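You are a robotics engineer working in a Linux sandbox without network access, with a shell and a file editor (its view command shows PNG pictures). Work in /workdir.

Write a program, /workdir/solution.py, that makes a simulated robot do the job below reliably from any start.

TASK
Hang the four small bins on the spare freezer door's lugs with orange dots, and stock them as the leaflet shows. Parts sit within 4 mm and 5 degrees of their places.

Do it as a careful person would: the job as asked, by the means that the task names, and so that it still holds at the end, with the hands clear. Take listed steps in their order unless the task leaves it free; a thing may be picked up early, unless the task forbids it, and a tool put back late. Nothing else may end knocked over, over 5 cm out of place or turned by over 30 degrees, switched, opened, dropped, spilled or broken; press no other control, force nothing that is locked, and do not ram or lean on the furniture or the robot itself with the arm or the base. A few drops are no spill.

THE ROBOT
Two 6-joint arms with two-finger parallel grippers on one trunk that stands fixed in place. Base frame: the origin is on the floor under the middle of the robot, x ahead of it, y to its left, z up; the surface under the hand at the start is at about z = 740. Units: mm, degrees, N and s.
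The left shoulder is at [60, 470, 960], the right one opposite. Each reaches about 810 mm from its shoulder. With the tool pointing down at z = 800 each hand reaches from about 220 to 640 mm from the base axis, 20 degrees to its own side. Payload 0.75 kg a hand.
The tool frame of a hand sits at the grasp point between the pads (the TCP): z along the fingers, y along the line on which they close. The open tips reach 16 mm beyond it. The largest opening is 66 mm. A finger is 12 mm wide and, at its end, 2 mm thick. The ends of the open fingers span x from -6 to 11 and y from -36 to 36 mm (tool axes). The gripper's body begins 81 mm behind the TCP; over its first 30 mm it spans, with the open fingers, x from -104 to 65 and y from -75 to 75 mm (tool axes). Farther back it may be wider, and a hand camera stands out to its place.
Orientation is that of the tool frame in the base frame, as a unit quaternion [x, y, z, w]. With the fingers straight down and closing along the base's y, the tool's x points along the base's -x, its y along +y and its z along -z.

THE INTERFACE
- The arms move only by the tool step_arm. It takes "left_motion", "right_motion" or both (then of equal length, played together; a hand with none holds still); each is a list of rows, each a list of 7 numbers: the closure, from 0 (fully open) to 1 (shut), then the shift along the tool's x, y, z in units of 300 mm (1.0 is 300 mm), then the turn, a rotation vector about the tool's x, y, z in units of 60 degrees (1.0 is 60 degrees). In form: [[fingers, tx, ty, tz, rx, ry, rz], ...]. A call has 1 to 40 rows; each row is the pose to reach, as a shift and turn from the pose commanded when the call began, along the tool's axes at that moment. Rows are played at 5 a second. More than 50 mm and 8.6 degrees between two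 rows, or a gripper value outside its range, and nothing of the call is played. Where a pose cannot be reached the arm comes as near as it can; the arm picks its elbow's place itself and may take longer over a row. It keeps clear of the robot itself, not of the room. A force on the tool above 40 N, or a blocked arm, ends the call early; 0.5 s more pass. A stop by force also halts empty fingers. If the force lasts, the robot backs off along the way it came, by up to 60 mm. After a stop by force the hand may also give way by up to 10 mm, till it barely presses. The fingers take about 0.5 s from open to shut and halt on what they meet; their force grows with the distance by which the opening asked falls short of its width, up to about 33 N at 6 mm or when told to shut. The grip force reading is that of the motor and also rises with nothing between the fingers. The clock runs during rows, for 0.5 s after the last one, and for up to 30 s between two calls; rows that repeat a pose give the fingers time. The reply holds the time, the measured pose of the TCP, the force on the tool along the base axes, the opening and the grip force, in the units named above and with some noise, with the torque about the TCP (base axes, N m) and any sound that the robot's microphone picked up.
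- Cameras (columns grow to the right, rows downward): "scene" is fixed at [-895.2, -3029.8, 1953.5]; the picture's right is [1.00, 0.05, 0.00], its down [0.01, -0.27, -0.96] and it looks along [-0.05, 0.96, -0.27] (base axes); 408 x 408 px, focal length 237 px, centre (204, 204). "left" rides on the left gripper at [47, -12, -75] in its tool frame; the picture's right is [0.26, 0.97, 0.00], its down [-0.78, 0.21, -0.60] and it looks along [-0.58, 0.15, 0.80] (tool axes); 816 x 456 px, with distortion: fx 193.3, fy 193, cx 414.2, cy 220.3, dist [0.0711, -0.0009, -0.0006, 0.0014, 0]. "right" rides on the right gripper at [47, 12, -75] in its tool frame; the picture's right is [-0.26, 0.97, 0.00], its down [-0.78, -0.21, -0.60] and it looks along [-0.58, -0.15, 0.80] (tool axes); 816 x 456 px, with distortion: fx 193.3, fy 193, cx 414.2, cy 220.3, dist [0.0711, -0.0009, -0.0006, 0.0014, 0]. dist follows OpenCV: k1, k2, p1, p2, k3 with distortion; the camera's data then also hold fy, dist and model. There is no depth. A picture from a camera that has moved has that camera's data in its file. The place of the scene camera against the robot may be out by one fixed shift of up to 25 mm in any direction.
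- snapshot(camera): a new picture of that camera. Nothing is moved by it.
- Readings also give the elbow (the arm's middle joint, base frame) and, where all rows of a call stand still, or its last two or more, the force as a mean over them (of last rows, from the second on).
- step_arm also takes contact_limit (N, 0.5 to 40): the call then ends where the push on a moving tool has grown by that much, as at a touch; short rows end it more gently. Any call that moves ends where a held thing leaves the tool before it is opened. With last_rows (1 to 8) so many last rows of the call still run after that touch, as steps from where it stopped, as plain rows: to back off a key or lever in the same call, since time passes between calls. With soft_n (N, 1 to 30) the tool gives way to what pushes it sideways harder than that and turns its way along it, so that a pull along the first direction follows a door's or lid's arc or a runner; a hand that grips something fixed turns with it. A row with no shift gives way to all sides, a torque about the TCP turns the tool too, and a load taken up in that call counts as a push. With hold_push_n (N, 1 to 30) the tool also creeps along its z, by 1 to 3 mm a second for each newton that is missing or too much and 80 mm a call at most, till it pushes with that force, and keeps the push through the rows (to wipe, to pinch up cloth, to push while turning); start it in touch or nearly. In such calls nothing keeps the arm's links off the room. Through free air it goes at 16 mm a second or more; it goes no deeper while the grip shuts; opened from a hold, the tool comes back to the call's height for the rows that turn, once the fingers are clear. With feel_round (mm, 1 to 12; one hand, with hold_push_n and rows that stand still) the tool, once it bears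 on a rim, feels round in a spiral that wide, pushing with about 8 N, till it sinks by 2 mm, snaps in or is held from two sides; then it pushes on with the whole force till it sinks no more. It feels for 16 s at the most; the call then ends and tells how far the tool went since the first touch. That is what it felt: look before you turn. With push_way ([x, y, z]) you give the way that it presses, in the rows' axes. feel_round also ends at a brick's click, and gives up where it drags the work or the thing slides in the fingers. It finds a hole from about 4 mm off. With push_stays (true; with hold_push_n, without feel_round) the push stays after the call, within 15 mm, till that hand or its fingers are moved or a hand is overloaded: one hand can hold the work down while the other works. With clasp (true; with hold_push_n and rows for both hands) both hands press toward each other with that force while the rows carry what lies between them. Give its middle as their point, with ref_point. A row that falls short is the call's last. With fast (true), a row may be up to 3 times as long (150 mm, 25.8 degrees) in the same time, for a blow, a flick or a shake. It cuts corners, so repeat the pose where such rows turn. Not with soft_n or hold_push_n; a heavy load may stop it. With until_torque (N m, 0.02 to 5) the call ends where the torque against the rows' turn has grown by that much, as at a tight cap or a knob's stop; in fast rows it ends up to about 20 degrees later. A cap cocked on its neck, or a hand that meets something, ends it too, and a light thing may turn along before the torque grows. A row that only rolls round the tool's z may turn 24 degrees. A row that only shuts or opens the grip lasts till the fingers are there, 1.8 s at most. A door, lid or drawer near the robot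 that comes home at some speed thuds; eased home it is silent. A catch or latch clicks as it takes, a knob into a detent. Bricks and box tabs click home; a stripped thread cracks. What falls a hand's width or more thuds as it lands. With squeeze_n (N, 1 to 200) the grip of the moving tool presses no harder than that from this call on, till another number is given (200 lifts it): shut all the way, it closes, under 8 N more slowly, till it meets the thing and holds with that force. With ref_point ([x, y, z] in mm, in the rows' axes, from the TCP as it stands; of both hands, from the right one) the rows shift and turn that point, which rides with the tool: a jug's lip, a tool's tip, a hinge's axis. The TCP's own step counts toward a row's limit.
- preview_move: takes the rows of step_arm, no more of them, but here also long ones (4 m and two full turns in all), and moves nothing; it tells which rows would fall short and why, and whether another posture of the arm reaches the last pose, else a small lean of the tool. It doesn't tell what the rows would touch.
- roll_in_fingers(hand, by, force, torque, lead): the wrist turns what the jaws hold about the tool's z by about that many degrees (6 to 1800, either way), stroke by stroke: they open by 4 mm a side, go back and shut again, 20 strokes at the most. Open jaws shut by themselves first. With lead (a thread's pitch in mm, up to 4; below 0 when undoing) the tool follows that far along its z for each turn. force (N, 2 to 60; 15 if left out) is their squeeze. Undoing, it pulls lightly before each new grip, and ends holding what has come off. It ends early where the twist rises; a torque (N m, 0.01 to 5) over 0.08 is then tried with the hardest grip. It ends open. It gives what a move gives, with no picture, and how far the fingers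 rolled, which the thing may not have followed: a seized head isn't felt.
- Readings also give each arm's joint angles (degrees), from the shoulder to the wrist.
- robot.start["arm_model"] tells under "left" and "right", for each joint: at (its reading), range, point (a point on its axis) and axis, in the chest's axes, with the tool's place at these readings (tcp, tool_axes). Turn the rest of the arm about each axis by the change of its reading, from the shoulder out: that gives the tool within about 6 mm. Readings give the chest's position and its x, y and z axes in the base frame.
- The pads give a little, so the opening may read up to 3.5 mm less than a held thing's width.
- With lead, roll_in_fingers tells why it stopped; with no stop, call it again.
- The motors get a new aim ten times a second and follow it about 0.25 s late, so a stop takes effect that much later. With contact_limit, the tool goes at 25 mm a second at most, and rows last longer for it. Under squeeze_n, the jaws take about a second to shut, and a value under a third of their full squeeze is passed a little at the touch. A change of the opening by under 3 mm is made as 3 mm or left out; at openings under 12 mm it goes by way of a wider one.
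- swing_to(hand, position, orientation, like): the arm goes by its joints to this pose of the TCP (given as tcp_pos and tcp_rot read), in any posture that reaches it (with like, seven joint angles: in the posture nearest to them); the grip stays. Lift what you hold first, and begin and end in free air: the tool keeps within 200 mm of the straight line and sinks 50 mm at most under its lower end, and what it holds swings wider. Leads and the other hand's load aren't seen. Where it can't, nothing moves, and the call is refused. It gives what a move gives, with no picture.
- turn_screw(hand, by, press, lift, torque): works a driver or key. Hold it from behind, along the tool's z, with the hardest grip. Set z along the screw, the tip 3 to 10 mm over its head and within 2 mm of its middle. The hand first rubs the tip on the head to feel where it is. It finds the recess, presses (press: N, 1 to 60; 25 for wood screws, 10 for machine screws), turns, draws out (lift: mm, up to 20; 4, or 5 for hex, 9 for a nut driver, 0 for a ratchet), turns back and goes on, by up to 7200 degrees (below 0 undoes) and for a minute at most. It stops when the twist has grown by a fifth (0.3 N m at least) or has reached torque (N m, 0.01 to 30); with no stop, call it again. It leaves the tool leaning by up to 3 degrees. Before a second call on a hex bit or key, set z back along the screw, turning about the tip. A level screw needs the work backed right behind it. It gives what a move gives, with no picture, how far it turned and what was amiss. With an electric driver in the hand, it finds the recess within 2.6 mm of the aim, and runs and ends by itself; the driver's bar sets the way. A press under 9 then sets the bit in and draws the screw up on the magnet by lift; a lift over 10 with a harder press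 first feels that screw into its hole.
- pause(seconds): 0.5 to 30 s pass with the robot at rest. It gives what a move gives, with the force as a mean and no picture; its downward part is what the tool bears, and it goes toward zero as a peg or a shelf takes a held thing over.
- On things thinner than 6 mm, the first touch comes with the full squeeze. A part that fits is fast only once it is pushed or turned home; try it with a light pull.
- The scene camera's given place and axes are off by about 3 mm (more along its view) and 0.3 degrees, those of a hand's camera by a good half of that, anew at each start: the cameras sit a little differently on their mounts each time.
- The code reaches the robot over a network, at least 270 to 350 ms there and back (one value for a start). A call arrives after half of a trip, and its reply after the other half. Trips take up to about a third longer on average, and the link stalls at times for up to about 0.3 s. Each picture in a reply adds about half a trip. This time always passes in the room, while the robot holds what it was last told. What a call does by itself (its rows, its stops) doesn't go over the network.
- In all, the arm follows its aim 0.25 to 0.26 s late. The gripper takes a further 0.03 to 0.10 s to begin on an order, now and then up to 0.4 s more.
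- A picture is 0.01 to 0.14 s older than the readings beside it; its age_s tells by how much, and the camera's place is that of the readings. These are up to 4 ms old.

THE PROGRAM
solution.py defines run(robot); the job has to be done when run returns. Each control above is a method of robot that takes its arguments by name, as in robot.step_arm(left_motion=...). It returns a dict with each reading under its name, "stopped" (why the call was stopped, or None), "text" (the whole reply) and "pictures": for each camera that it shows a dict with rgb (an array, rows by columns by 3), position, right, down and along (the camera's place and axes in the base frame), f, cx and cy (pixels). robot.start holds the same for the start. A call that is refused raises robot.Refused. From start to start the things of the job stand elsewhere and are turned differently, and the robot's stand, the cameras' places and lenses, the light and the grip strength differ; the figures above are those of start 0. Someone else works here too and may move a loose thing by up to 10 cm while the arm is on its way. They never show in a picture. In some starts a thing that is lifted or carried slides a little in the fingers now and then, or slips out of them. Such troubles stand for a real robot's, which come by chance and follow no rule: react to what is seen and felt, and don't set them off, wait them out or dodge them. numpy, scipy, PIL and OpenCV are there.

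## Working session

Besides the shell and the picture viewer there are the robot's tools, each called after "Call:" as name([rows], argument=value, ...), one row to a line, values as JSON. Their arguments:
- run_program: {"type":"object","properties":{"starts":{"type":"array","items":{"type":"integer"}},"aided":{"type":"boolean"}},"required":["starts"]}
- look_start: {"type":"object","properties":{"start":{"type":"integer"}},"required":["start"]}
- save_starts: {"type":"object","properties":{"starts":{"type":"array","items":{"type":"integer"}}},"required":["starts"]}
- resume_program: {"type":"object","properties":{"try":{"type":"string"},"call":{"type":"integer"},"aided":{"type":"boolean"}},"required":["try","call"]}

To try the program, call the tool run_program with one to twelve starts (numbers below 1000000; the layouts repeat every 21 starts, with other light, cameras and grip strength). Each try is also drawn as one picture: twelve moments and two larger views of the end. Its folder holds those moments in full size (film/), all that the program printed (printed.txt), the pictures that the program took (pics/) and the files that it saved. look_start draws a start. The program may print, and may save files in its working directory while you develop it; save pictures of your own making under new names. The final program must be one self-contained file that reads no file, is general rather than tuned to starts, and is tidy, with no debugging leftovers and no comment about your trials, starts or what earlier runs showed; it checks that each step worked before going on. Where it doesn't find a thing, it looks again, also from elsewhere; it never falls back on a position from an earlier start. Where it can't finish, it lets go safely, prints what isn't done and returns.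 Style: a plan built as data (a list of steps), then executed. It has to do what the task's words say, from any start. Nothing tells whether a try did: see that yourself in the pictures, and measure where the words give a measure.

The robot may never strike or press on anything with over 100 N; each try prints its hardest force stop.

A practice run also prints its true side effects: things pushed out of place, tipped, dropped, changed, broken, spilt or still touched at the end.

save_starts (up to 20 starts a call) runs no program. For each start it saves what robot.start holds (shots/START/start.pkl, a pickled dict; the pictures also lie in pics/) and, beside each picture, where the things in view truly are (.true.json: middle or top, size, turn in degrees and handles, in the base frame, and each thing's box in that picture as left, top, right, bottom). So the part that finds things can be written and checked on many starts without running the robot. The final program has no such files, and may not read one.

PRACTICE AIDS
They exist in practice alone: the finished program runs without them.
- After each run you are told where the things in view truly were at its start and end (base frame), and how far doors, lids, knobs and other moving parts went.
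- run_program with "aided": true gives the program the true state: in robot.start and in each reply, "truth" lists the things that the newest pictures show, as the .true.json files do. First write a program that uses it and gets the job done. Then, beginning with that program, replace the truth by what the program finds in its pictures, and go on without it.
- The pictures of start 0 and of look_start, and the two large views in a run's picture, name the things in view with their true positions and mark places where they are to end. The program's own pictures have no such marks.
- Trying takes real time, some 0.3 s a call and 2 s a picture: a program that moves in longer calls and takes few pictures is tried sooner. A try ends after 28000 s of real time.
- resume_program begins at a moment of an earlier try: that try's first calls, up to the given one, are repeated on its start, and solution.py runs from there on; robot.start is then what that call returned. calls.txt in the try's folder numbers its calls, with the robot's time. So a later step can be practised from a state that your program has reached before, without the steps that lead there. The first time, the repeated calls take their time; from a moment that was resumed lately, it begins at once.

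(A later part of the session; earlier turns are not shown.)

```bash
cd /workdir; cat src/i_job.py
```

```text
from h_grasp import *

# --------------------------------------------------------------------- job

# Tool poses (x, y, z, heading, pitch, roll) that show the door's dots from many sides, and the table.
DOOR_LOOKS = {
    "left": [(380, 310, 970, 10, 25, 5), (390, 260, 1090, -55, 45, -85), (430, 240, 1110, -55, 30, -80),
             (450, 290, 990, -70, 30, -70), (440, 30, 1010, 5, 20, 50), (350, 30, 1040, -20, 20, 5),
             (300, 110, 1010, 0, 40, -15), (370, 120, 1090, 5, 70, 85), (500, 110, 960, 10, 60, 20)],
    "right": [(380, -120, 1030, 20, 30, 15), (320, -70, 980, -10, 25, -5), (400, 0, 1090, 25, 40, 35),
              (360, 100, 1080, 45, 40, 15), (460, -20, 1010, 45, 40, -25), (430, 10, 1090, 50, 30, 70),
              (400, -60, 1080, 55, 20, 60), (440, -120, 1030, 85, 25, 80), (420, -200, 1000, 60, 55, 90)]}
TABLE_LOOKS = {
    "left": [(330, 170, 1000, -20, 20, 0), (420, 370, 990, -45, 30, -10), (320, 390, 990, -20, 20, 0)],
    "right": [(310, -30, 960, 20, 30, 0), (440, -150, 970, 55, 30, 20), (370, -170, 1040, 40, 20, 30),
              (280, -170, 1000, 40, 30, 15)]}
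SIDESTEPS = [(0, 0, 0), (-20, 90, 30), (-20, -90, 30)]    # of all looks, while something is not found
PARKED = {"left": aim((300, 470, 1130), 0, 0), "right": aim((300, -470, 1130), 0, 0)}
FURNITURE = [block((330, 1000), (-900, 900), (690, TABLE + 14)), block((-200, 200), (-600, 600), (600, 850))]
UNSEEN = [block((590, 800), (-200, 450), (700, 1240)), block((300, 900), (-900, 1000), (700, TABLE + 135))]

# How far a thing may be from where it is thought to be: mm along and degrees about its own axes.
ON_TABLE = (6, 6, 0.7, 0.01, 0.01, 6)
ON_DOOR = (6, 5, 2, 0.7, 1.5, 5)
AT_FINGERS = (2, 2, 0.7, 0.3, 0.3, 2)
IN_HAND = {BIN: (1.5, 0.3, 1, 0.05, 4, 0.7), CAN: (2, 0.5, 3, 2, 5, 2),
           CARTON: (0.8, 1.5, 2, 3, 4, 1), BOX: (0.8, 1.5, 2, 3, 4, 1)}
TOLERANCE = 3.2   # mm and degrees off its place from which on a thing is put right
ALLOWED = 4.0     # and those which the task allows
TRIES = 8

Move = collections.namedtuple("Move", "value arm thing pose grasp")
NO_MOVE = Move(-np.inf, None, None, None, None)
DETOUR = 5.0    # mm of room that setting a thing down on the way must gain


class Job:
    """What is known of the table and the door, and the skills that change them."""

    def __init__(self, robot, plan):
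        self.wanted = collections.Counter(step.shape for step in plan)
        self.troubles = (Trouble, robot.Refused)
        self.arms = [Arm(robot, hand) for hand in ("left", "right")]
        self.door, self.levels, self.things = None, None, []
        self.span, self.vacated = (np.inf, -np.inf), []
        self.sure = False    # whether all things are where they are thought to be

    # ---- the room

    def screens(self, but=None):
        """The solids that may hide a thing."""
        return ([solid.moved(self.door) for solid in DOOR_BODY]
                + [solid for thing in self.things if thing is not but and thing.shape is not BIN
                   for solid in thing.solids])

    def obstacles(self, arm, but=None):
        """The solids to keep off. Beyond the span of the job's things, clutter is assumed."""
        if not self.things:
            return FURNITURE + UNSEEN
        clutter = [block((330, 1000), ys, (TABLE, TABLE + height)) for margin, height in ((12, 80), (45, 135))
                   for ys in ((-900, self.span[0] - margin), (self.span[1] + margin, 1000))]
        return (FURNITURE + clutter + [solid.moved(self.door) for solid in DOOR_BODY + DOOR_PARTS]
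                + [solid for thing in self.things if thing not in (but, arm.held) for solid in thing.solids])

    def leave(self, arm, goal):
        """Take an empty hand to a pose high over the table."""
        solids = self.obstacles(arm)
        if arm.tool[2, 3] < TABLE + 180:
            arm.rise(solids + UNSEEN[1:])
        arm.travel(goal, solids)

    def take_turn(self, arm=None):
        """Park the arms but this one."""
        for other in self.arms:
            if other is not arm and norm(other.tool[:3, 3] - PARKED[other.hand][:3, 3]) > 40:
                self.leave(other, PARKED[other.hand])

    def tour(self, arm, looks, sidestep):
        """Pictures from those of the looks that are free."""
        self.take_turn(arm)
        arm.grip(0)
        views = []
        for look in looks:
            goal = aim(np.add(look[:3], sidestep), *look[3:])
            joints = arm.calibration.joints(goal)
            if joint_room(joints) > 0 and arm.clearance(joints, self.obstacles(arm), arm.skin()) > 12:
                self.leave(arm, goal)
                views.append(arm.look())
        return views

    def calibrate(self, arm):
        """Find the door, calibrate an arm on it, and return the pictures taken."""
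        views = []
        for sidestep in SIDESTEPS:
            views += self.tour(arm, DOOR_LOOKS[arm.hand] + TABLE_LOOKS[arm.hand], sidestep)
            with contextlib.suppress(Trouble):
                self.door, self.levels = arm.calibration.settle(views, self.door)
                return views
        raise Trouble(f"the {arm.hand} camera does not find the door's orange dots")

    def survey(self):
        self.find([view for arm in self.arms for view in self.calibrate(arm)])

    def find(self, views):
        """Find the loose things anew in the pictures."""
        before, self.things = self.things, [thing for thing in self.things if thing.step]
        for shape, count in (self.wanted - collections.Counter(thing.shape for thing in self.things)).items():
            poses = [thing.pose for thing in before if thing.shape is shape and not thing.step]
            poses = [pose for pose in poses if pose[2, 3] < TABLE + 8]
            poses += guesses(shape, views, self.screens(), count + 5)
            fits = [Fit(shape, pose, best_views(views, apply(pose, shape.coat[:, :3]), self.screens()),
                        (8, 8, 3, 0.01, 0.01, 8), self.screens()) for pose in poses]
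            for fit in sorted(fits, key=lambda fit: -fit.edges * fit.colour):
                others = [solid for thing in self.things for solid in thing.solids]
                inner = apply(fit.pose, shape.skin - 1.5 * unit(shape.skin - shape.middle[:3, 3]))
                if count and fit.edges > 0.6 and least_gap(inner, others) > -0.7:
                    self.things.append(Thing(shape, fit.pose))
                    count -= 1
        for thing in self.things:
            ys = apply(thing.pose, thing.shape.skin)[:, 1]
            self.span = min(self.span[0], ys.min()), max(self.span[1], ys.max())
        self.sure = len(self.things) == self.wanted.total()

    def review(self):
        """Look over the table again, from more and more places until all things are found."""
        views = []
        for sidestep in SIDESTEPS:
            views += [view for arm in self.arms for view in self.tour(arm, TABLE_LOOKS[arm.hand], sidestep)]
            self.find(views)
            if self.sure:
                return
        self.sure = True

    def measure(self, arm, thing, spread, view=None, least=0.45):
        """Look at a thing from where the arm is, note its pose, and return how far that has changed."""
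        view, shape, pivot = view or arm.look(), thing.shape, None
        if thing is arm.held:
            thing.pose, shape = view.tool @ arm.hold, shape.gripped
            pivot = thing.pose @ shift(apply(inv(arm.hold), PADS))
        spread = np.multiply(spread, [1] * 5 + [bool(shape.symmetry) or 0.01])
        fit = Fit(shape, thing.pose, [view], spread, self.screens(thing), pivot)
        if fit.edges < 0.6:
            wider = Fit(shape, thing.pose, [view], 2.5 * spread, self.screens(thing), pivot)
            fit = wider if wider.edges > fit.edges + 0.1 else fit
        if fit.edges < least:
            raise Trouble(f"the {shape.name} is not where it should be")
        change, thing.pose = shape.apart(thing.pose, fit.pose), fit.pose
        if thing is arm.held:
            arm.hold = inv(view.tool) @ fit.pose
        return change

    # ---- choosing

    def best_way(self, arm, solids, hold, opening, ways):
        """The value of the roomiest way for a thing held so, and that way."""
        tools = np.array([way.poses[::-1] for way in ways]) @ inv(hold)
        value, index = arm.easiest(np.concatenate([tools, tools[:, :1] @ LEAVING], axis=1),
                                   np.array([way.cost for way in ways]), solids, opening, -3 if arm.held else 0)
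        return value, None if index is None else ways[index]

    def endings(self, thing, grasps, ways):
        """The arms and grasps with which a thing can go one of the ways, best first."""
        found = []
        for arm in self.arms:
            solids = self.obstacles(arm, thing)
            for grasp in grasps[thing.shape]:
                value, way = self.best_way(arm, solids, inv(grasp.lifted), grasp.going, ways)
                if way:
                    found.append((value - grasp.cost, arm, grasp, way))
        return sorted(found, key=lambda ending: -ending[0])

    def best_move(self, thing, pose, endings):
        """The best way to take a thing from a pose so that one of the endings follows."""
        best, poses = NO_MOVE, twins(thing.shape, pose)
        solids = {arm: self.obstacles(arm, thing) for arm in self.arms}
        lift, least = (0, -0.5) if thing.step else (25, 2.5)
        for value, arm, grasp, way in endings:
            if value <= best.value:
                break
            tools = poses @ grasp.pose
            swing = abs(arm.calibration.joints(tools) - arm.calibration.joints(way.poses[0] @ grasp.pose))
            ease, index = arm.easiest(np.stack([tools, tools @ BACK_OFF, shift(0, 0, lift) @ tools], axis=1),
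                                      0.012 * np.nansum(swing, axis=1), solids[arm], grasp.coming, least)
            if value + 0.8 * (ease - AMPLE) > best.value:
                best = Move(value + 0.8 * (ease - AMPLE), arm, thing, poses[index], grasp)
        return best

    def staging_poses(self, thing):
        """Free poses on the flat ground that things have left, between two of them or at one."""
        spots = [pose[:3, 3] for pose in self.vacated]
        spots = [(a + b) / 2 for a, b in itertools.combinations_with_replacement(spots, 2)
                 if norm(a - b) < 120 and abs(a[2] - b[2]) < 2 and (thing.shape is CAN or a is not b)]
        others = [solid for other in self.things if other is not thing for solid in other.solids]
        poses = [shift(spot) @ turn("z", heading) for spot in spots
                 for heading in ((0, -20, 20, -40, -60) if thing.shape.symmetry else (0,))]
        return [pose for pose in poses if least_gap(apply(pose, thing.shape.skin), others) > 12]

    def choose(self, things, ways):
        """A move of one of the things toward its place, and the ways for that move.

        A thing that is awkward to take straight there is first set down where it is easier to take.
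        """
        endings = self.endings(things[0], CARRYING, ways)
        best = max((self.best_move(thing, thing.pose, endings) for thing in things), key=lambda move: move.value), ways
        worth = best[0].value
        for thing in things if endings and worth < endings[0][0] - DETOUR else ():
            onward = [self.best_move(thing, pose, endings) for pose in self.staging_poses(thing)]
            for later in sorted(onward, key=lambda move: -move.value):
                if later.value - DETOUR <= worth:
                    break
                down = ways_down(thing.shape, later.pose)
                move = self.best_move(thing, thing.pose, self.endings(thing, PASSING, down))
                if min(later.value - DETOUR, move.value) > worth:
                    best, worth = (move, down), min(later.value - DETOUR, move.value)
        if best[0] is NO_MOVE:
            raise Trouble(f"no arm can bring a {things[0].shape.name} to its place")
        return best

    # ---- handling

    def pick(self, move, lift):
        arm, thing, grasp = move.arm, move.thing, move.grasp
        self.take_turn(arm)
        thing.pose, arm.grasp = move.pose, grasp
        arm.grip(grasp.coming)
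        arm.travel(thing.pose @ grasp.pose @ BACK_OFF, self.obstacles(arm))
        if self.measure(arm, thing, ON_DOOR if thing.step else ON_TABLE) > 8:
            raise Trouble(f"the {thing.shape.name} has moved")
        arm.settle(thing.pose @ grasp.pose @ BACK_OFF, tolerance=2)
        arm.glide(thing.pose @ grasp.pose)
        if thing.shape is not BIN:
            with contextlib.suppress(Trouble):
                self.measure(arm, thing, AT_FINGERS)
        arm.settle(thing.pose @ grasp.pose, heights=0.7)
        arm.grip(0, thing.shape.squeeze, rows=7)
        if not arm.grips(thing.shape):
            raise Trouble(f"the fingers missed the {thing.shape.name}")
        if thing.shape is BIN:
            self.measure(arm, thing, AT_FINGERS)
        arm.held, arm.hold = thing, inv(arm.tool) @ thing.pose @ grasp.pose @ inv(grasp.lifted)
        if not thing.step:
            thing.home = thing.pose
            self.vacated.append(thing.pose)
        arm.withdraw(shift(0, 0, lift) @ arm.tool, 6)
        self.measure(arm, thing, IN_HAND[thing.shape])

    def way_for(self, arm, ways):
        """The best of the ways for the thing as it now sits in the hand."""
        _, way = self.best_way(arm, self.obstacles(arm), arm.hold, arm.grasp.going, ways)
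        if not way:
            raise Trouble(f"the {arm.held.shape.name} sits badly in the fingers")
        return way

    def carry(self, arm, ways):
        """Bring the held thing to the start of a way, and return that way."""
        arm.rise(self.obstacles(arm))
        for _ in range(3):
            way = self.way_for(arm, ways)
            arm.travel(way.poses[0] @ inv(arm.hold), self.obstacles(arm))
            if self.measure(arm, arm.held, IN_HAND[arm.held.shape]) < 3:
                return way
        raise Trouble(f"the {arm.held.shape.name} keeps sliding in the fingers")

    def steer(self, arm, pose, tolerance=1.0, speed=8):
        """Bring the held thing to a pose."""
        goal = pose @ inv(arm.hold)
        arm.glide(goal, speed=speed)
        arm.settle(goal, arm.hold[:3, 3], tolerance)

    def set_down(self, arm, way):
        for pose in way.poses[1:-1] + [shift(0, 0, 6) @ way.poses[-1]]:
            self.steer(arm, pose, 1.5)
        if arm.held.step:
            self.measure(arm, arm.held, IN_HAND[arm.held.shape])
        self.steer(arm, way.poses[-1], 0.9, speed=4)
        self.let_go(arm, way.rest)

    def hang(self, arm, place):
        """Lead the bin in by the corner that is held, feel for the rib, push it home and lower it."""
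        side = np.sign(inv(arm.hold)[1, 3])

        def pose(near, far, across=0.0, height=RAISED):
            yaw = np.degrees(np.arctan2(side * (far - near), 176))
            return place @ shift((near + far) / 2 + 36, side * across, height) @ turn("z", yaw) @ shift(-36, 0, 0)

        def push(*poses):
            arm.glide(*(pose @ inv(arm.hold) for pose in poses), speed=5, free=False)
            if (inv(poses[-1]) @ arm.tool @ arm.hold)[0, 3] < -8:
                raise Trouble("the bin catches on the door")

        self.steer(arm, pose(-39, -50, -3))
        push(pose(-26, -38, -3), pose(-26, -38, 3))
        push(pose(-20, -20, 2))
        push(pose(-5, -5))
        self.measure(arm, arm.held, IN_HAND[BIN])
        self.steer(arm, pose(-3, -3))
        push(pose(1.5, 2.5))
        push(pose(1.5, 2.5, 0, -2))
        self.let_go(arm, place)

    def let_go(self, arm, rest):
        thing = arm.held
        arm.grip(arm.grasp.going, rows=5)
        arm.held, thing.pose = None, rest
        arm.withdraw(arm.tool @ BACK_OFF, 8)
        view = arm.look()
        self.measure(arm, thing, ON_DOOR if thing.step else ON_TABLE, view)
        for other in self.things:
            if other is not thing and other.step and norm(other.pose[:3, 3] - rest[:3, 3]) < 100:
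                with contextlib.suppress(Trouble):
                    self.measure(arm, other, AT_FINGERS, view, least=0.7)

    def clear_hands(self):
        """Back out of a trouble, and put what is held down on the table."""
        for arm in self.arms:
            if arm.held:
                arm.grip(0, arm.held.shape.squeeze, rows=7)
                arm.held.step = None
                arm.held = arm.held if arm.grips(arm.held.shape) else None
            if arm.trail and not arm.held:
                arm.grip(arm.grasp.going)
            arm.retrace()
            if arm.held:
                thing = arm.held
                arm.rise(self.obstacles(arm))
                with contextlib.suppress(Trouble):
                    self.measure(arm, thing, IN_HAND[thing.shape])
                homes = [thing.home] + self.staging_poses(thing)[:12]
                way = self.way_for(arm, [way._replace(cost=3.0 * (home is not thing.home))
                                         for home in homes for way in ways_down(thing.shape, home)])
                arm.travel(way.poses[0] @ inv(arm.hold), self.obstacles(arm))
                self.set_down(arm, way)

    # ---- the steps

    def place_of(self, step):
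        column = DOT_SIDES[step.column].mean()
        height = LUG_HEIGHTS[self.levels[step.column][step.level]] - HOOK_HEIGHT
        place = self.door @ shift(BIN_DEPTH, column, height)
        if step.shape is BIN:
            return place
        holder = min((thing.pose for thing in self.things if thing.shape is BIN),
                     key=lambda pose: norm(pose[:3, 3] - place[:3, 3]))
        return place @ shift(0.5, step.across + np.clip(0.6 * (inv(place) @ holder)[1, 3], -1.5, 1.5), FLOOR)

    def bring(self, step):
        """Take a loose thing to the step's place, or nearer to it."""
        place = self.place_of(step)
        ways = ways_in(step.shape, place)
        loose = [thing for thing in self.things if thing.shape is step.shape and not thing.step]
        if not loose:
            raise Trouble(f"no loose {step.shape.name} is in sight")
        move, chosen = self.choose(loose, ways)
        self.pick(move, 25)
        way = self.carry(move.arm, chosen)
        move.thing.step = step if chosen is ways else None
        if move.thing.step and step.shape is BIN:
            self.hang(move.arm, place)
        else:
            self.set_down(move.arm, way)

    def adjust(self, thing, least):
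        """Lift a thing that is on the door a little and put it right, if a move of more than that value can."""
        place = self.place_of(thing.step)
        ways = [way._replace(poses=way.poses[-1:]) for way in ways_in(thing.shape, place)]
        move = self.best_move(thing, thing.pose, self.endings(thing, NUDGING, ways))
        if move.value <= least:
            return False
        if thing.shape is BIN:
            self.pick(move, RAISED + place[2, 3] - thing.pose[2, 3])
            self.hang(move.arm, place)
        else:
            self.pick(move, 5)
            self.set_down(move.arm, self.way_for(move.arm, ways))
        return True

    def error(self, step):
        """How far the step's thing was seen from its place, in mm or degrees; and that thing."""
        for thing in self.things:
            if thing.step is step:
                return step.shape.apart(thing.pose, self.place_of(step)), thing
        return np.inf, None

    def perform(self, step):
        """Work on a step until a look shows that it is done."""
        for _ in range(TRIES):
            try:
                if not self.sure:
                    self.clear_hands()
                    self.review()
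                error, thing = self.error(step)
                if not thing:
                    self.bring(step)
                elif error < TOLERANCE or not self.adjust(thing, -8 if error < ALLOWED else -np.inf):
                    break
            except self.troubles as trouble:
                print(f"To {step.words}: {trouble}.")
                self.sure = False
        if self.error(step)[0] > ALLOWED + 2:
            raise Trouble(f"could not {step.words}")

    def finish(self):
        """Leave both hands empty, open and clear."""
        with contextlib.suppress(*self.troubles):
            self.clear_hands()
        for arm in self.arms:
            if not arm.held:
                with contextlib.suppress(*self.troubles):
                    self.leave(arm, PARKED[arm.hand])
                    arm.grip(FULL_OPENING)


LEFT, RIGHT = LOWER, UPPER = 0, 1
Step = collections.namedtuple("Step", "words shape column level across")
PLAN = [
    Step("hang the lower left bin", BIN, LEFT, LOWER, 0),
    Step("hang the lower right bin", BIN, RIGHT, LOWER, 0),
    Step("stand the left can in the lower left bin", CAN, LEFT, LOWER, 56.5),
    Step("stand the middle can in the lower left bin", CAN, LEFT, LOWER, 0),
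    Step("stand the right can in the lower left bin", CAN, LEFT, LOWER, -56.5),
    Step("stand the left carton in the lower right bin", CARTON, RIGHT, LOWER, 42),
    Step("stand the right carton in the lower right bin", CARTON, RIGHT, LOWER, -42),
    Step("hang the upper left bin", BIN, LEFT, UPPER, 0),
    Step("hang the upper right bin", BIN, RIGHT, UPPER, 0),
    Step("stand the box in the upper left bin", BOX, LEFT, UPPER, 0),
]


def run(robot):
    job = Job(robot, PLAN)
    try:
        job.survey()
        for count, step in enumerate(PLAN):
            job.perform(step)
            for earlier in PLAN[:count]:
                job.perform(earlier)
    except job.troubles as trouble:
        print(f"Giving up: {trouble}.")
    job.finish()
    undone = [step.words for step in PLAN if job.error(step)[0] > ALLOWED]
    print("Not done: " + "; ".join(undone) + "." if undone else "All bins are hung and stocked.")
```

```bash
cd /workdir; cat src/f_fit.py; cat dev/spy.py dev/full.py dev/base.py dev/lg.sh dev/mk.sh
```

```text
from e_cal import *

# ---------------------------------------------------------------- finding

GRAZING = 0.25    # a face seen more obliquely than this cosine mirrors the room


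def edges_near(shape, pose, pivot, view, solids, spread):
    """Compare a shape's outline with a picture.

    For each mark in view: how its pixel moves across the edge with the pose, how sure its place is,
    the offsets of the picture's edges near it, how likely each is the mark's, and the mark's weight.
    """
    marks = shape.marks
    sight = unit(apply(inv(pose), view.pose[:3, 3]) - marks[:, :3])
    first, second = (sight * marks[:, 6:9]).sum(axis=1), (sight * marks[:, 9:12]).sum(axis=1)
    printed = ~marks[:, 9:12].any(axis=1)
    sharp = (marks[:, 6:9] * marks[:, 9:12]).sum(axis=1) < 0.5
    first, second = first > GRAZING * sharp, second > GRAZING * sharp
    crease = sharp & first & second
    shown = np.where(printed, first, crease | (first != second))
    shown[shown] = view.shows(apply(pose, marks[shown, :3]), solids)
    marks, crease = marks[shown], crease[shown]

    points = apply(pose, marks[:, :3])
    pixels, ahead, outside = view.project(np.array(
        [points] + [apply(pose, marks[:, :3] + 0.5 * marks[:, way]) for way in (np.s_[3:6], np.s_[12:15])]))
    normals = unit(ahead - pixels) @ [[0, 1], [-1, 0]]
    normals *= np.sign((normals * (outside - pixels)).sum(axis=1, keepdims=True))
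    nudges = np.array([pivot @ twist(0.1 * step) @ inv(pivot) for step in np.eye(6)])
    rates = 10 * ((view.project(apply(nudges, points)) - pixels) * normals).sum(axis=2).T
    blur = np.hypot(norm(rates * spread, axis=1), 0.6).clip(max=16)

    reach = int(2.5 * blur.max(initial=0)) + 4
    steps = np.arange(-reach, reach + 1.0)
    line = pixels[:, None] + steps[:, None] * normals[:, None]
    colours, tint = sample(view.image, line), view.tint(marks[:, 15], line)
    change = norm(colours[:, 2:] - colours[:, :-2], axis=2)
    before, peak, after = change[:, :-2], change[:, 1:-1], change[:, 2:]
    offsets = steps[2:-2] + 0.5 * (after - before) / np.maximum(2 * peak - before - after, 1e-6)
    inner, outer = np.maximum(tint[:, :-4], tint[:, 1:-3]), tint[:, 4:]
    clear = sample(view.clear, line) > 0.7
    likely = (ramp(peak / (colours[:, 2:-2].max(axis=2) + 0.1), 0.025, 0.2) * np.sqrt(inner)
              * np.where(crease[:, None], outer, 1 - np.where(marks[:, 15:] == GREY, 0, 0.75) * outer)
              * (peak > before) * (peak >= after) * clear[:, :-4] * clear[:, 4:])
    weights = (4 * norm(ahead - pixels, axis=1)).clip(max=1) * np.where(crease, 0.5, 1)
    return rates, blur, offsets.clip(-reach, reach), likely, weights


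class Fit:
    """The pose at which a shape lies best on the edges in some pictures.

    The spread tells how far the first guess may be off, as shifts and turns in the pivot's frame.
    """

    def __init__(self, shape, guess, views, spread, solids=(), pivot=None):
        start = guess @ shape.middle if pivot is None else pivot
        spread, state, local = np.array(spread, float), np.zeros(6), inv(start) @ guess
        for scale in 1, 0.8, 0.6, 0.4, 0.25, 0.15, 0.08, 0.04, 0, 0:
            pivot = start @ twist(state)
            firmness, pull = np.diag(spread ** -2), -state / spread ** 2
            agreed = self.seen = 0.0
            for view in views:
                rates, blur, offsets, likely, weights = edges_near(
                    shape, pivot @ local, pivot, view, solids, scale * spread)
                shares = likely * np.exp(-0.5 * (offsets / blur[:, None]) ** 2)
                total = shares.sum(axis=1)
                trust = 0.3 * weights / (total + 0.15) / blur ** 2
                firmness = firmness + rates.T @ (rates * (trust * total)[:, None])
                pull = pull + rates.T @ (trust * (shares * offsets).sum(axis=1))
                agreed += weights @ (likely * (abs(offsets) < 1.2)).sum(axis=1).clip(max=0.3) / 0.3
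                self.seen += weights.sum()
            state = state + np.linalg.solve(firmness, pull)
        self.pose = start @ twist(state) @ local
        self.doubt = np.sqrt(np.diag(inv(firmness)))
        self.edges = agreed / (self.seen + 3)
        self.colour = support(shape, self.pose[None], views, solids)[0]


def support(shape, poses, views, solids=()):
    """For each pose, how well the pictures show the shape's colours there, up to 1."""
    coat = shape.coat
    points = apply(poses, coat[:, :3]).swapaxes(0, 1)
    normals = (coat[:, 3:6] @ poses[:, :3, :3].swapaxes(1, 2)).swapaxes(0, 1)
    sums, counts = np.zeros((2,) + points.shape[:2])
    for view in views:
        facing = (normals * unit(view.pose[:3, 3] - points)).sum(axis=2)
        shown = view.shows(points, solids) * np.where(normals.any(axis=2), ramp(facing, 0.1, 0.5), 1)
        sums += shown * view.tint(coat[:, 6], view.project(points))
        counts += shown
    has, lacks = coat[:, 7] > 0, coat[:, 7] < 0
    return (sums[has].sum(axis=0) / (counts[has].sum(axis=0) + 2)
            - sums[lacks].sum(axis=0) / (counts[lacks].sum(axis=0) + 2))


def best_views(views, points, solids, count=7):
    """The views that show most of the points, and from nearest."""
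    worth = [np.sum(view.shows(points, solids) / norm(points - view.pose[:3, 3], axis=1)) for view in views]
    return [views[k] for k in np.argsort(worth)[-count:]]


def guesses(shape, views, solids, count):
    """Poses at which the shape, standing on the table among the solids, may be."""
    hearts = np.array(list(itertools.product(range(320, 720, 4), range(-420, 660, 4), [TABLE + 3 + shape.heart[2]])))
    shown = np.array([view.shows(hearts, solids) for view in views])
    tinted = np.array([sample(view.tints[shape.tint], view.project(hearts)) for view in views])
    votes = (tinted * shown).sum(axis=0) / (shown.sum(axis=0) + 0.5)
    turns = turn("z", np.arange(0, shape.symmetry or 1, 6 if shape is BIN else 15)) @ shift(-np.array(shape.heart))
    hearts = hearts[np.argsort(-votes)[:min(40000 // len(turns), (votes > 0.15).sum())]]
    if not len(hearts):
        return []
    poses = (np.array([shift(heart) for heart in hearts])[:, None] @ turns).reshape(-1, 4, 4)
    values, cells = np.zeros(len(poses)), (poses[:, :2, 3] // 120) @ [1, 100]
    for cell in np.unique(cells):
        part = poses[cells == cell]
        values[cells == cell] = support(shape, part, best_views(views, part[::20, :3, 3] + [0, 0, 50], solids))
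    found = []
    while len(found) < count and values.max() > 0.2:
        found.append(poses[values.argmax()])
        values[norm(poses[:, :3, 3] - found[-1][:3, 3], axis=1) < 25] = 0
    return found
import traceback,builtins
LOGF=open('log.txt','w')
def print(*a): builtins.print(*a,file=LOGF,flush=True)
PEEK=True; MEAS=[]; SNAPS=[]
class Spy:
    def __init__(s,r): s.r=r; s.start=r.start; s.Refused=r.Refused; s.truth=r.start.get('truth'); s.t=0; s.n=0; s.pic=None; s.prev=None
    job=None; told=set()
    def watch(s,truth):
        if not s.job or not truth or not s.job.things: return
        held=[a.held for a in s.job.arms if a.held]
        for t in true_things(truth):
            c=np.array(t.raw['centre'])+GAUGE; ds=[norm(apply(u.pose,u.shape.middle[:3,3])-c) for u in s.job.things if u.shape is t.shape]+[norm(apply(a.tool@a.hold,a.held.shape.middle[:3,3])-c) for a in s.job.arms if a.held]
            if ds and min(ds)>9 and s.job.door is not None and (key:=tuple(c//3)) not in s.told and not s.told.add(key): print('   WATCH',s.n,t.shape.name,c-GAUGE,t.raw['yaw'],t.raw['tilt'],f'{min(ds):.0f}')
    def __getattr__(s,k):
        f=getattr(s.r,k)
        def call(**kw):
            x=f(**kw); s.t=x.get('t',s.t); s.n+=1
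            if k=='snapshot': s.truth=x.get('truth'); s.pic=x['pictures'][kw['camera']]; SNAPS.append(dict(n=s.n,hand=kw['camera'],pic=packpic(s.pic),truth=s.truth,reply={a:b for a,b in x.items() if a not in('pictures','truth')},prev=s.prev))
            else: s.prev={a:b for a,b in x.items() if a not in('pictures','truth')}
            if k=='snapshot': s.watch(x.get('truth'))
            if x.get('stopped'): print('   STOP',k,x['stopped'])
            snd=[l for l in x.get('text','').split('\n') if not l.startswith(('t:','left_','right_','chest','taken','left joints allow','right joints allow'))]
            if snd: print('   TEXT',s.n,snd)
            return x
        return call
GAUGE=np.zeros(3)
def terr(truth,thing):
    ts=[t for t in true_things(truth) if t.shape is thing.shape]
    if not ts: return None,'unseen'
    m=apply(thing.pose,thing.shape.middle[:3,3])-GAUGE; t=min(ts,key=lambda t:norm(np.array(t.raw['centre'])-m)); r=t.raw
    sym=thing.shape.symmetry; dy=((heading_of(thing.pose)-r['yaw']-90+sym/2)%sym-sym/2) if sym else 0
    return t,f"true{np.array(r['centre'],float)} yaw{(r['yaw']+180)%180-90:.0f} tilt{r['tilt']}/{r['foot_top_z'][1]-r['foot_top_z'][0]-thing.shape.size[2]:.0f} err{m-r['centre']} dyaw{dy:.1f} tilt{tilt_of(thing.pose):.1f}"
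def caldict(a): return {k:v for k,v in a.calibration.__dict__.items() if k!='placed'}
def packpic(p): return dict(p,rgb=cv2.imencode('.png',p['rgb'])[1])
def instrument(spy):
    f0=Fit.__init__; FITS=[]
    def finit(self,*a,**k): f0(self,*a,**k); FITS[:]=FITS[-1:]+[self]
    Fit.__init__=finit
    m0=Job.measure
    def measure(self,arm,thing,spread,*a,**k):
        import sys
        tag=sys._getframe(1).f_code.co_name+('-nb' if 'least' in k else ''); guess=arm.tool@arm.hold if thing is arm.held else thing.pose; fit=None
        try:
            r=m0(self,arm,thing,spread,*a,**k); fit=[f for f in FITS if f.pose is thing.pose][0]; return r
        finally:
            print(f' {spy.n} {tag}',terr(spy.truth,thing)[1],f'e{fit.edges:.2f} c{fit.colour:.2f} n{fit.seen:.0f}' if fit else 'FAILED',f'op{arm.opening}',f'd{r:.1f}' if fit else '')
            MEAS.append(dict(n=spy.n,tag=tag,hand=arm.hand,opening=arm.opening,pic=packpic(spy.pic),truth=spy.truth,shape=thing.shape.name,guess=guess,pose=thing.pose,held=thing is arm.held,spread=spread,cal=caldict(arm),door=self.door,others=[(t.shape.name,t.pose) for t in self.things if t is not thing]))
    Job.measure=measure
    s0=Arm.settle
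    def settle(self,goal,*a,**k):
        n=spy.n; r=s0(self,goal,*a,**k)
        if spy.n-n>2 or r>1.5: print(f'   settle {spy.n-n} tries miss {r:.1f}',self.tool[:3,3]-goal[:3,3],'bias',self.bias)
        return r
    Arm.settle=settle
    t0=Arm.route
    def route(self,goal,solids,margin):
        t=time.time(); p=t0(self,goal,solids,margin)
        if p is None or margin<24 or time.time()-t>2: print(f'   route m{margin}',None if p is None else len(p),f'{time.time()-t:.1f}s')
        return p
    Arm.route=route
    p0=Job.pick
    def pick(self,m,*a,**k):
        g=m.grasp.pose; print(f'  move {m.arm.hand} v{m.value:.1f} from{(m.pose[:3,3]-GAUGE)[:2].round()} hd{heading_of(m.pose):.0f} tcp{g[:3,3].round()} z{g[:3,2].round(2)} x{g[:3,0].round(1)}'); return p0(self,m,*a,**k)
    Job.pick=pick
    n0=Job.find
    def find(self,views):
        dd=[x['centre'] for s in SNAPS for x in s['truth'] or [] if x['name']=='spare freezer door']
        if dd and not GAUGE.any(): GAUGE[:]=self.door[:3,3]-[dd[0][0]-59,dd[0][1],740]; print('gauge',GAUGE,'door',dd[0],'levels',self.levels.tolist())
        t=time.time(); n0(self,views); print(' find',len(views),'views',len(self.things),f'things {time.time()-t:.0f}s')
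        seen={tuple(x['centre']):x for s in SNAPS[-len(views):] for x in s['truth'] or [] if x['name'] in NAMES}
        for th in self.things:
            if not th.step:
                u,txt=terr(list(seen.values()),th)
                if u is None or th.shape.apart(th.pose,shift(GAUGE)@u.pose)>2: print('   ',th.shape.name,txt)
    Job.find=find
    g0=Arm.grip
    def grip(self,opening,*a,**k):
        import sys
        th=self.held; pk=PEEK and th and th.step and th.shape is not BIN and sys._getframe(1).f_code.co_name=='let_go'
        def show(tag): sn=spy.snapshot(camera=self.hand); u=Thing(th.shape,self.tool@self.hold); print('   ',tag,terr(sn['truth'],u)[1])
        if pk: show('down')
        g0(self,opening,*a,**k)
        if pk: show('open')
    Arm.grip=grip
    q0=Job.perform
    def perform(self,step):
        n=spy.n
        if self.error(step)[0]>=TOLERANCE: print('#',step.words,f't{spy.t:.0f} call{spy.n}')
        q0(self,step)
        if spy.n>n: STATES[spy.n]=freeze(self)
    Job.perform=perform
    j0=Job.__init__
    def init(self,*a): j0(self,*a); spy.job=self
    Job.__init__=init
STATES={}
def freeze(job):
    return pickle.dumps(dict(gauge=GAUGE,door=job.door,levels=job.levels,span=job.span,vacated=job.vacated,things=[(t.shape.name,t.pose,t.home,PLAN.index(t.step) if t.step else None) for t in job.things],
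      arms=[({k:v for k,v in a.__dict__.items() if k in('joints','opening','closure','command','bias','drag','read_tool')},caldict(a)) for a in job.arms]))
def thaw(spy,run,call):
    d=pickle.loads(pickle.load(open(f'/workdir/runs/{run}/states.pkl','rb'))[call]); SH={s.name:s for s in (BIN,CAN,CARTON,BOX)}
    spy.start=dict(pickle.load(open('/workdir/shots/0/start.pkl','rb'))); job=Job(spy,PLAN); spy.n=call; GAUGE[:]=d['gauge']
    for k in 'door','levels','span','vacated': setattr(job,k,d[k])
    for n,p,h,s in d['things']: t=Thing(SH[n],p); t.home=h; t.step=None if s is None else PLAN[s]; job.things.append(t)
    for a,(x,c) in zip(job.arms,d['arms']): a.__dict__.update(x); a.calibration.__dict__.update(c); a.calibration.adopt(a.calibration.values)
    job.sure=True; return job
def dump(spy):
    pickle.dump(MEAS,open('meas.pkl','wb')); pickle.dump(STATES,open('states.pkl','wb'))
    pickle.dump((dict(spy.r.start,pictures={h:packpic(p) for h,p in spy.r.start['pictures'].items()}),SNAPS),open('snaps.pkl','wb'))
def known_job(robot):
    spy=Spy(robot); instrument(spy); job=Job(spy,PLAN); arms,job.door,s=known(spy); job.arms=list(arms.values()); spy.job=job; job.levels=[[0,4],[1,5]]
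    job.things=true_things(robot.start['truth']); ys=np.concatenate([apply(t.pose,t.shape.skin)[:,1] for t in job.things]); job.span=ys.min(),ys.max(); job.sure=True
    return spy,job
real_run=run
def run(robot):
    spy=Spy(robot); instrument(spy)
    try: real_run(spy)
    except Exception: builtins.print(traceback.format_exc()[-300:]); print(traceback.format_exc())
    print('end t',spy.t,'door',None if spy.job.door is None else spy.job.door[:3,3],spy.job.levels.tolist(),[round(spy.job.error(s)[0],1) for s in PLAN]); dump(spy)
import pickle,time
np.set_printoptions(suppress=True,precision=1,linewidth=170)
def known(robot):
    arms={h:Arm(robot,h) for h in ('left','right')}
    for s in (0,2,3,6,10,12,15,19):
        st,cv=pickle.load(open('/workdir/dev/calv.pkl','rb'))[s]
        if np.allclose(st,robot.start['left_tcp_pos'],atol=1.0):
            for h,a in arms.items(): a.calibration.adopt(cv[h][0]); a.calibration.white=cv[h][1]
            return arms,shift(626,166 if s==10 else 116,740),s
    raise SystemExit('unknown start')
NAMES={'small door bin':BIN,'peach nectar can':CAN,'lemon ice carton':CARTON,'freeze pop box':BOX}
def true_things(truth):
    out=[]
    for t in truth or []:
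        if t['name'] in NAMES:
            sh=NAMES[t['name']]; th=Thing(sh,shift(t['centre'])@turn('z',t['yaw']+90)@shift(0,0,-sh.size[2]/2)); th.raw=t; out.append(th)
    return out
def peek(robot,a,shape,near,tag=''):
    sn=robot.snapshot(camera=a.hand); LOG.append((tag,a.hand,a.opening,sn['pictures'][a.hand],sn['truth']))
    ts=[t for t in true_things(sn['truth']) if t.shape is shape]
    if not ts: print(tag,'unseen'); return None
    t=min(ts,key=lambda t:norm(t.pose[:3,3]-near[:3,3])); r=t.raw
    print(tag,r['centre'],r['yaw'],r['tilt'],{k:v for k,v in r.items() if k not in('name','centre','yaw','tilt','size','foot_top_z')},'want',apply(near,shape.middle[:3,3]),'open',a.opening); return t
LOG=[]
def cocked(shape,al,be,off,flip,extra=8):
    d,w,H=shape.size; h=d*np.tan(np.radians(al))+extra; op=d*np.cos(np.radians(al))+h*np.sin(np.radians(al))
    R=turn('y',180-al)@turn('x',be)@turn('z',flip); c=turn('y',-al)[:3,0]
    return shift(np.array([-d/2,off,H-h])+c*op/2-16*R[:3,2])@R,op
DOOR=DOOR_BODY+DOOR_PARTS
#!/bin/bash
# brief log: lg.sh run
for d in /workdir/runs/$1*; do echo "== $(basename $d)"; grep -v -E '^ [0-9]+ (pick|carry|hang|set_down) .* d[0-2]\.[0-9]$|settle|route|TEXT|  move' $d/log.txt | cut -c1-${W:-170} | awk '!(s[$0]++)' | head -${N:-45}; done
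#!/bin/bash
cd /workdir/src; python3 ../dev/build.py $(ls [a-y]_*.py) $(for f in "$@"; do echo ../dev/$f; done); python3 -c "import ast;ast.parse(open('/workdir/solution.py').read())"
```

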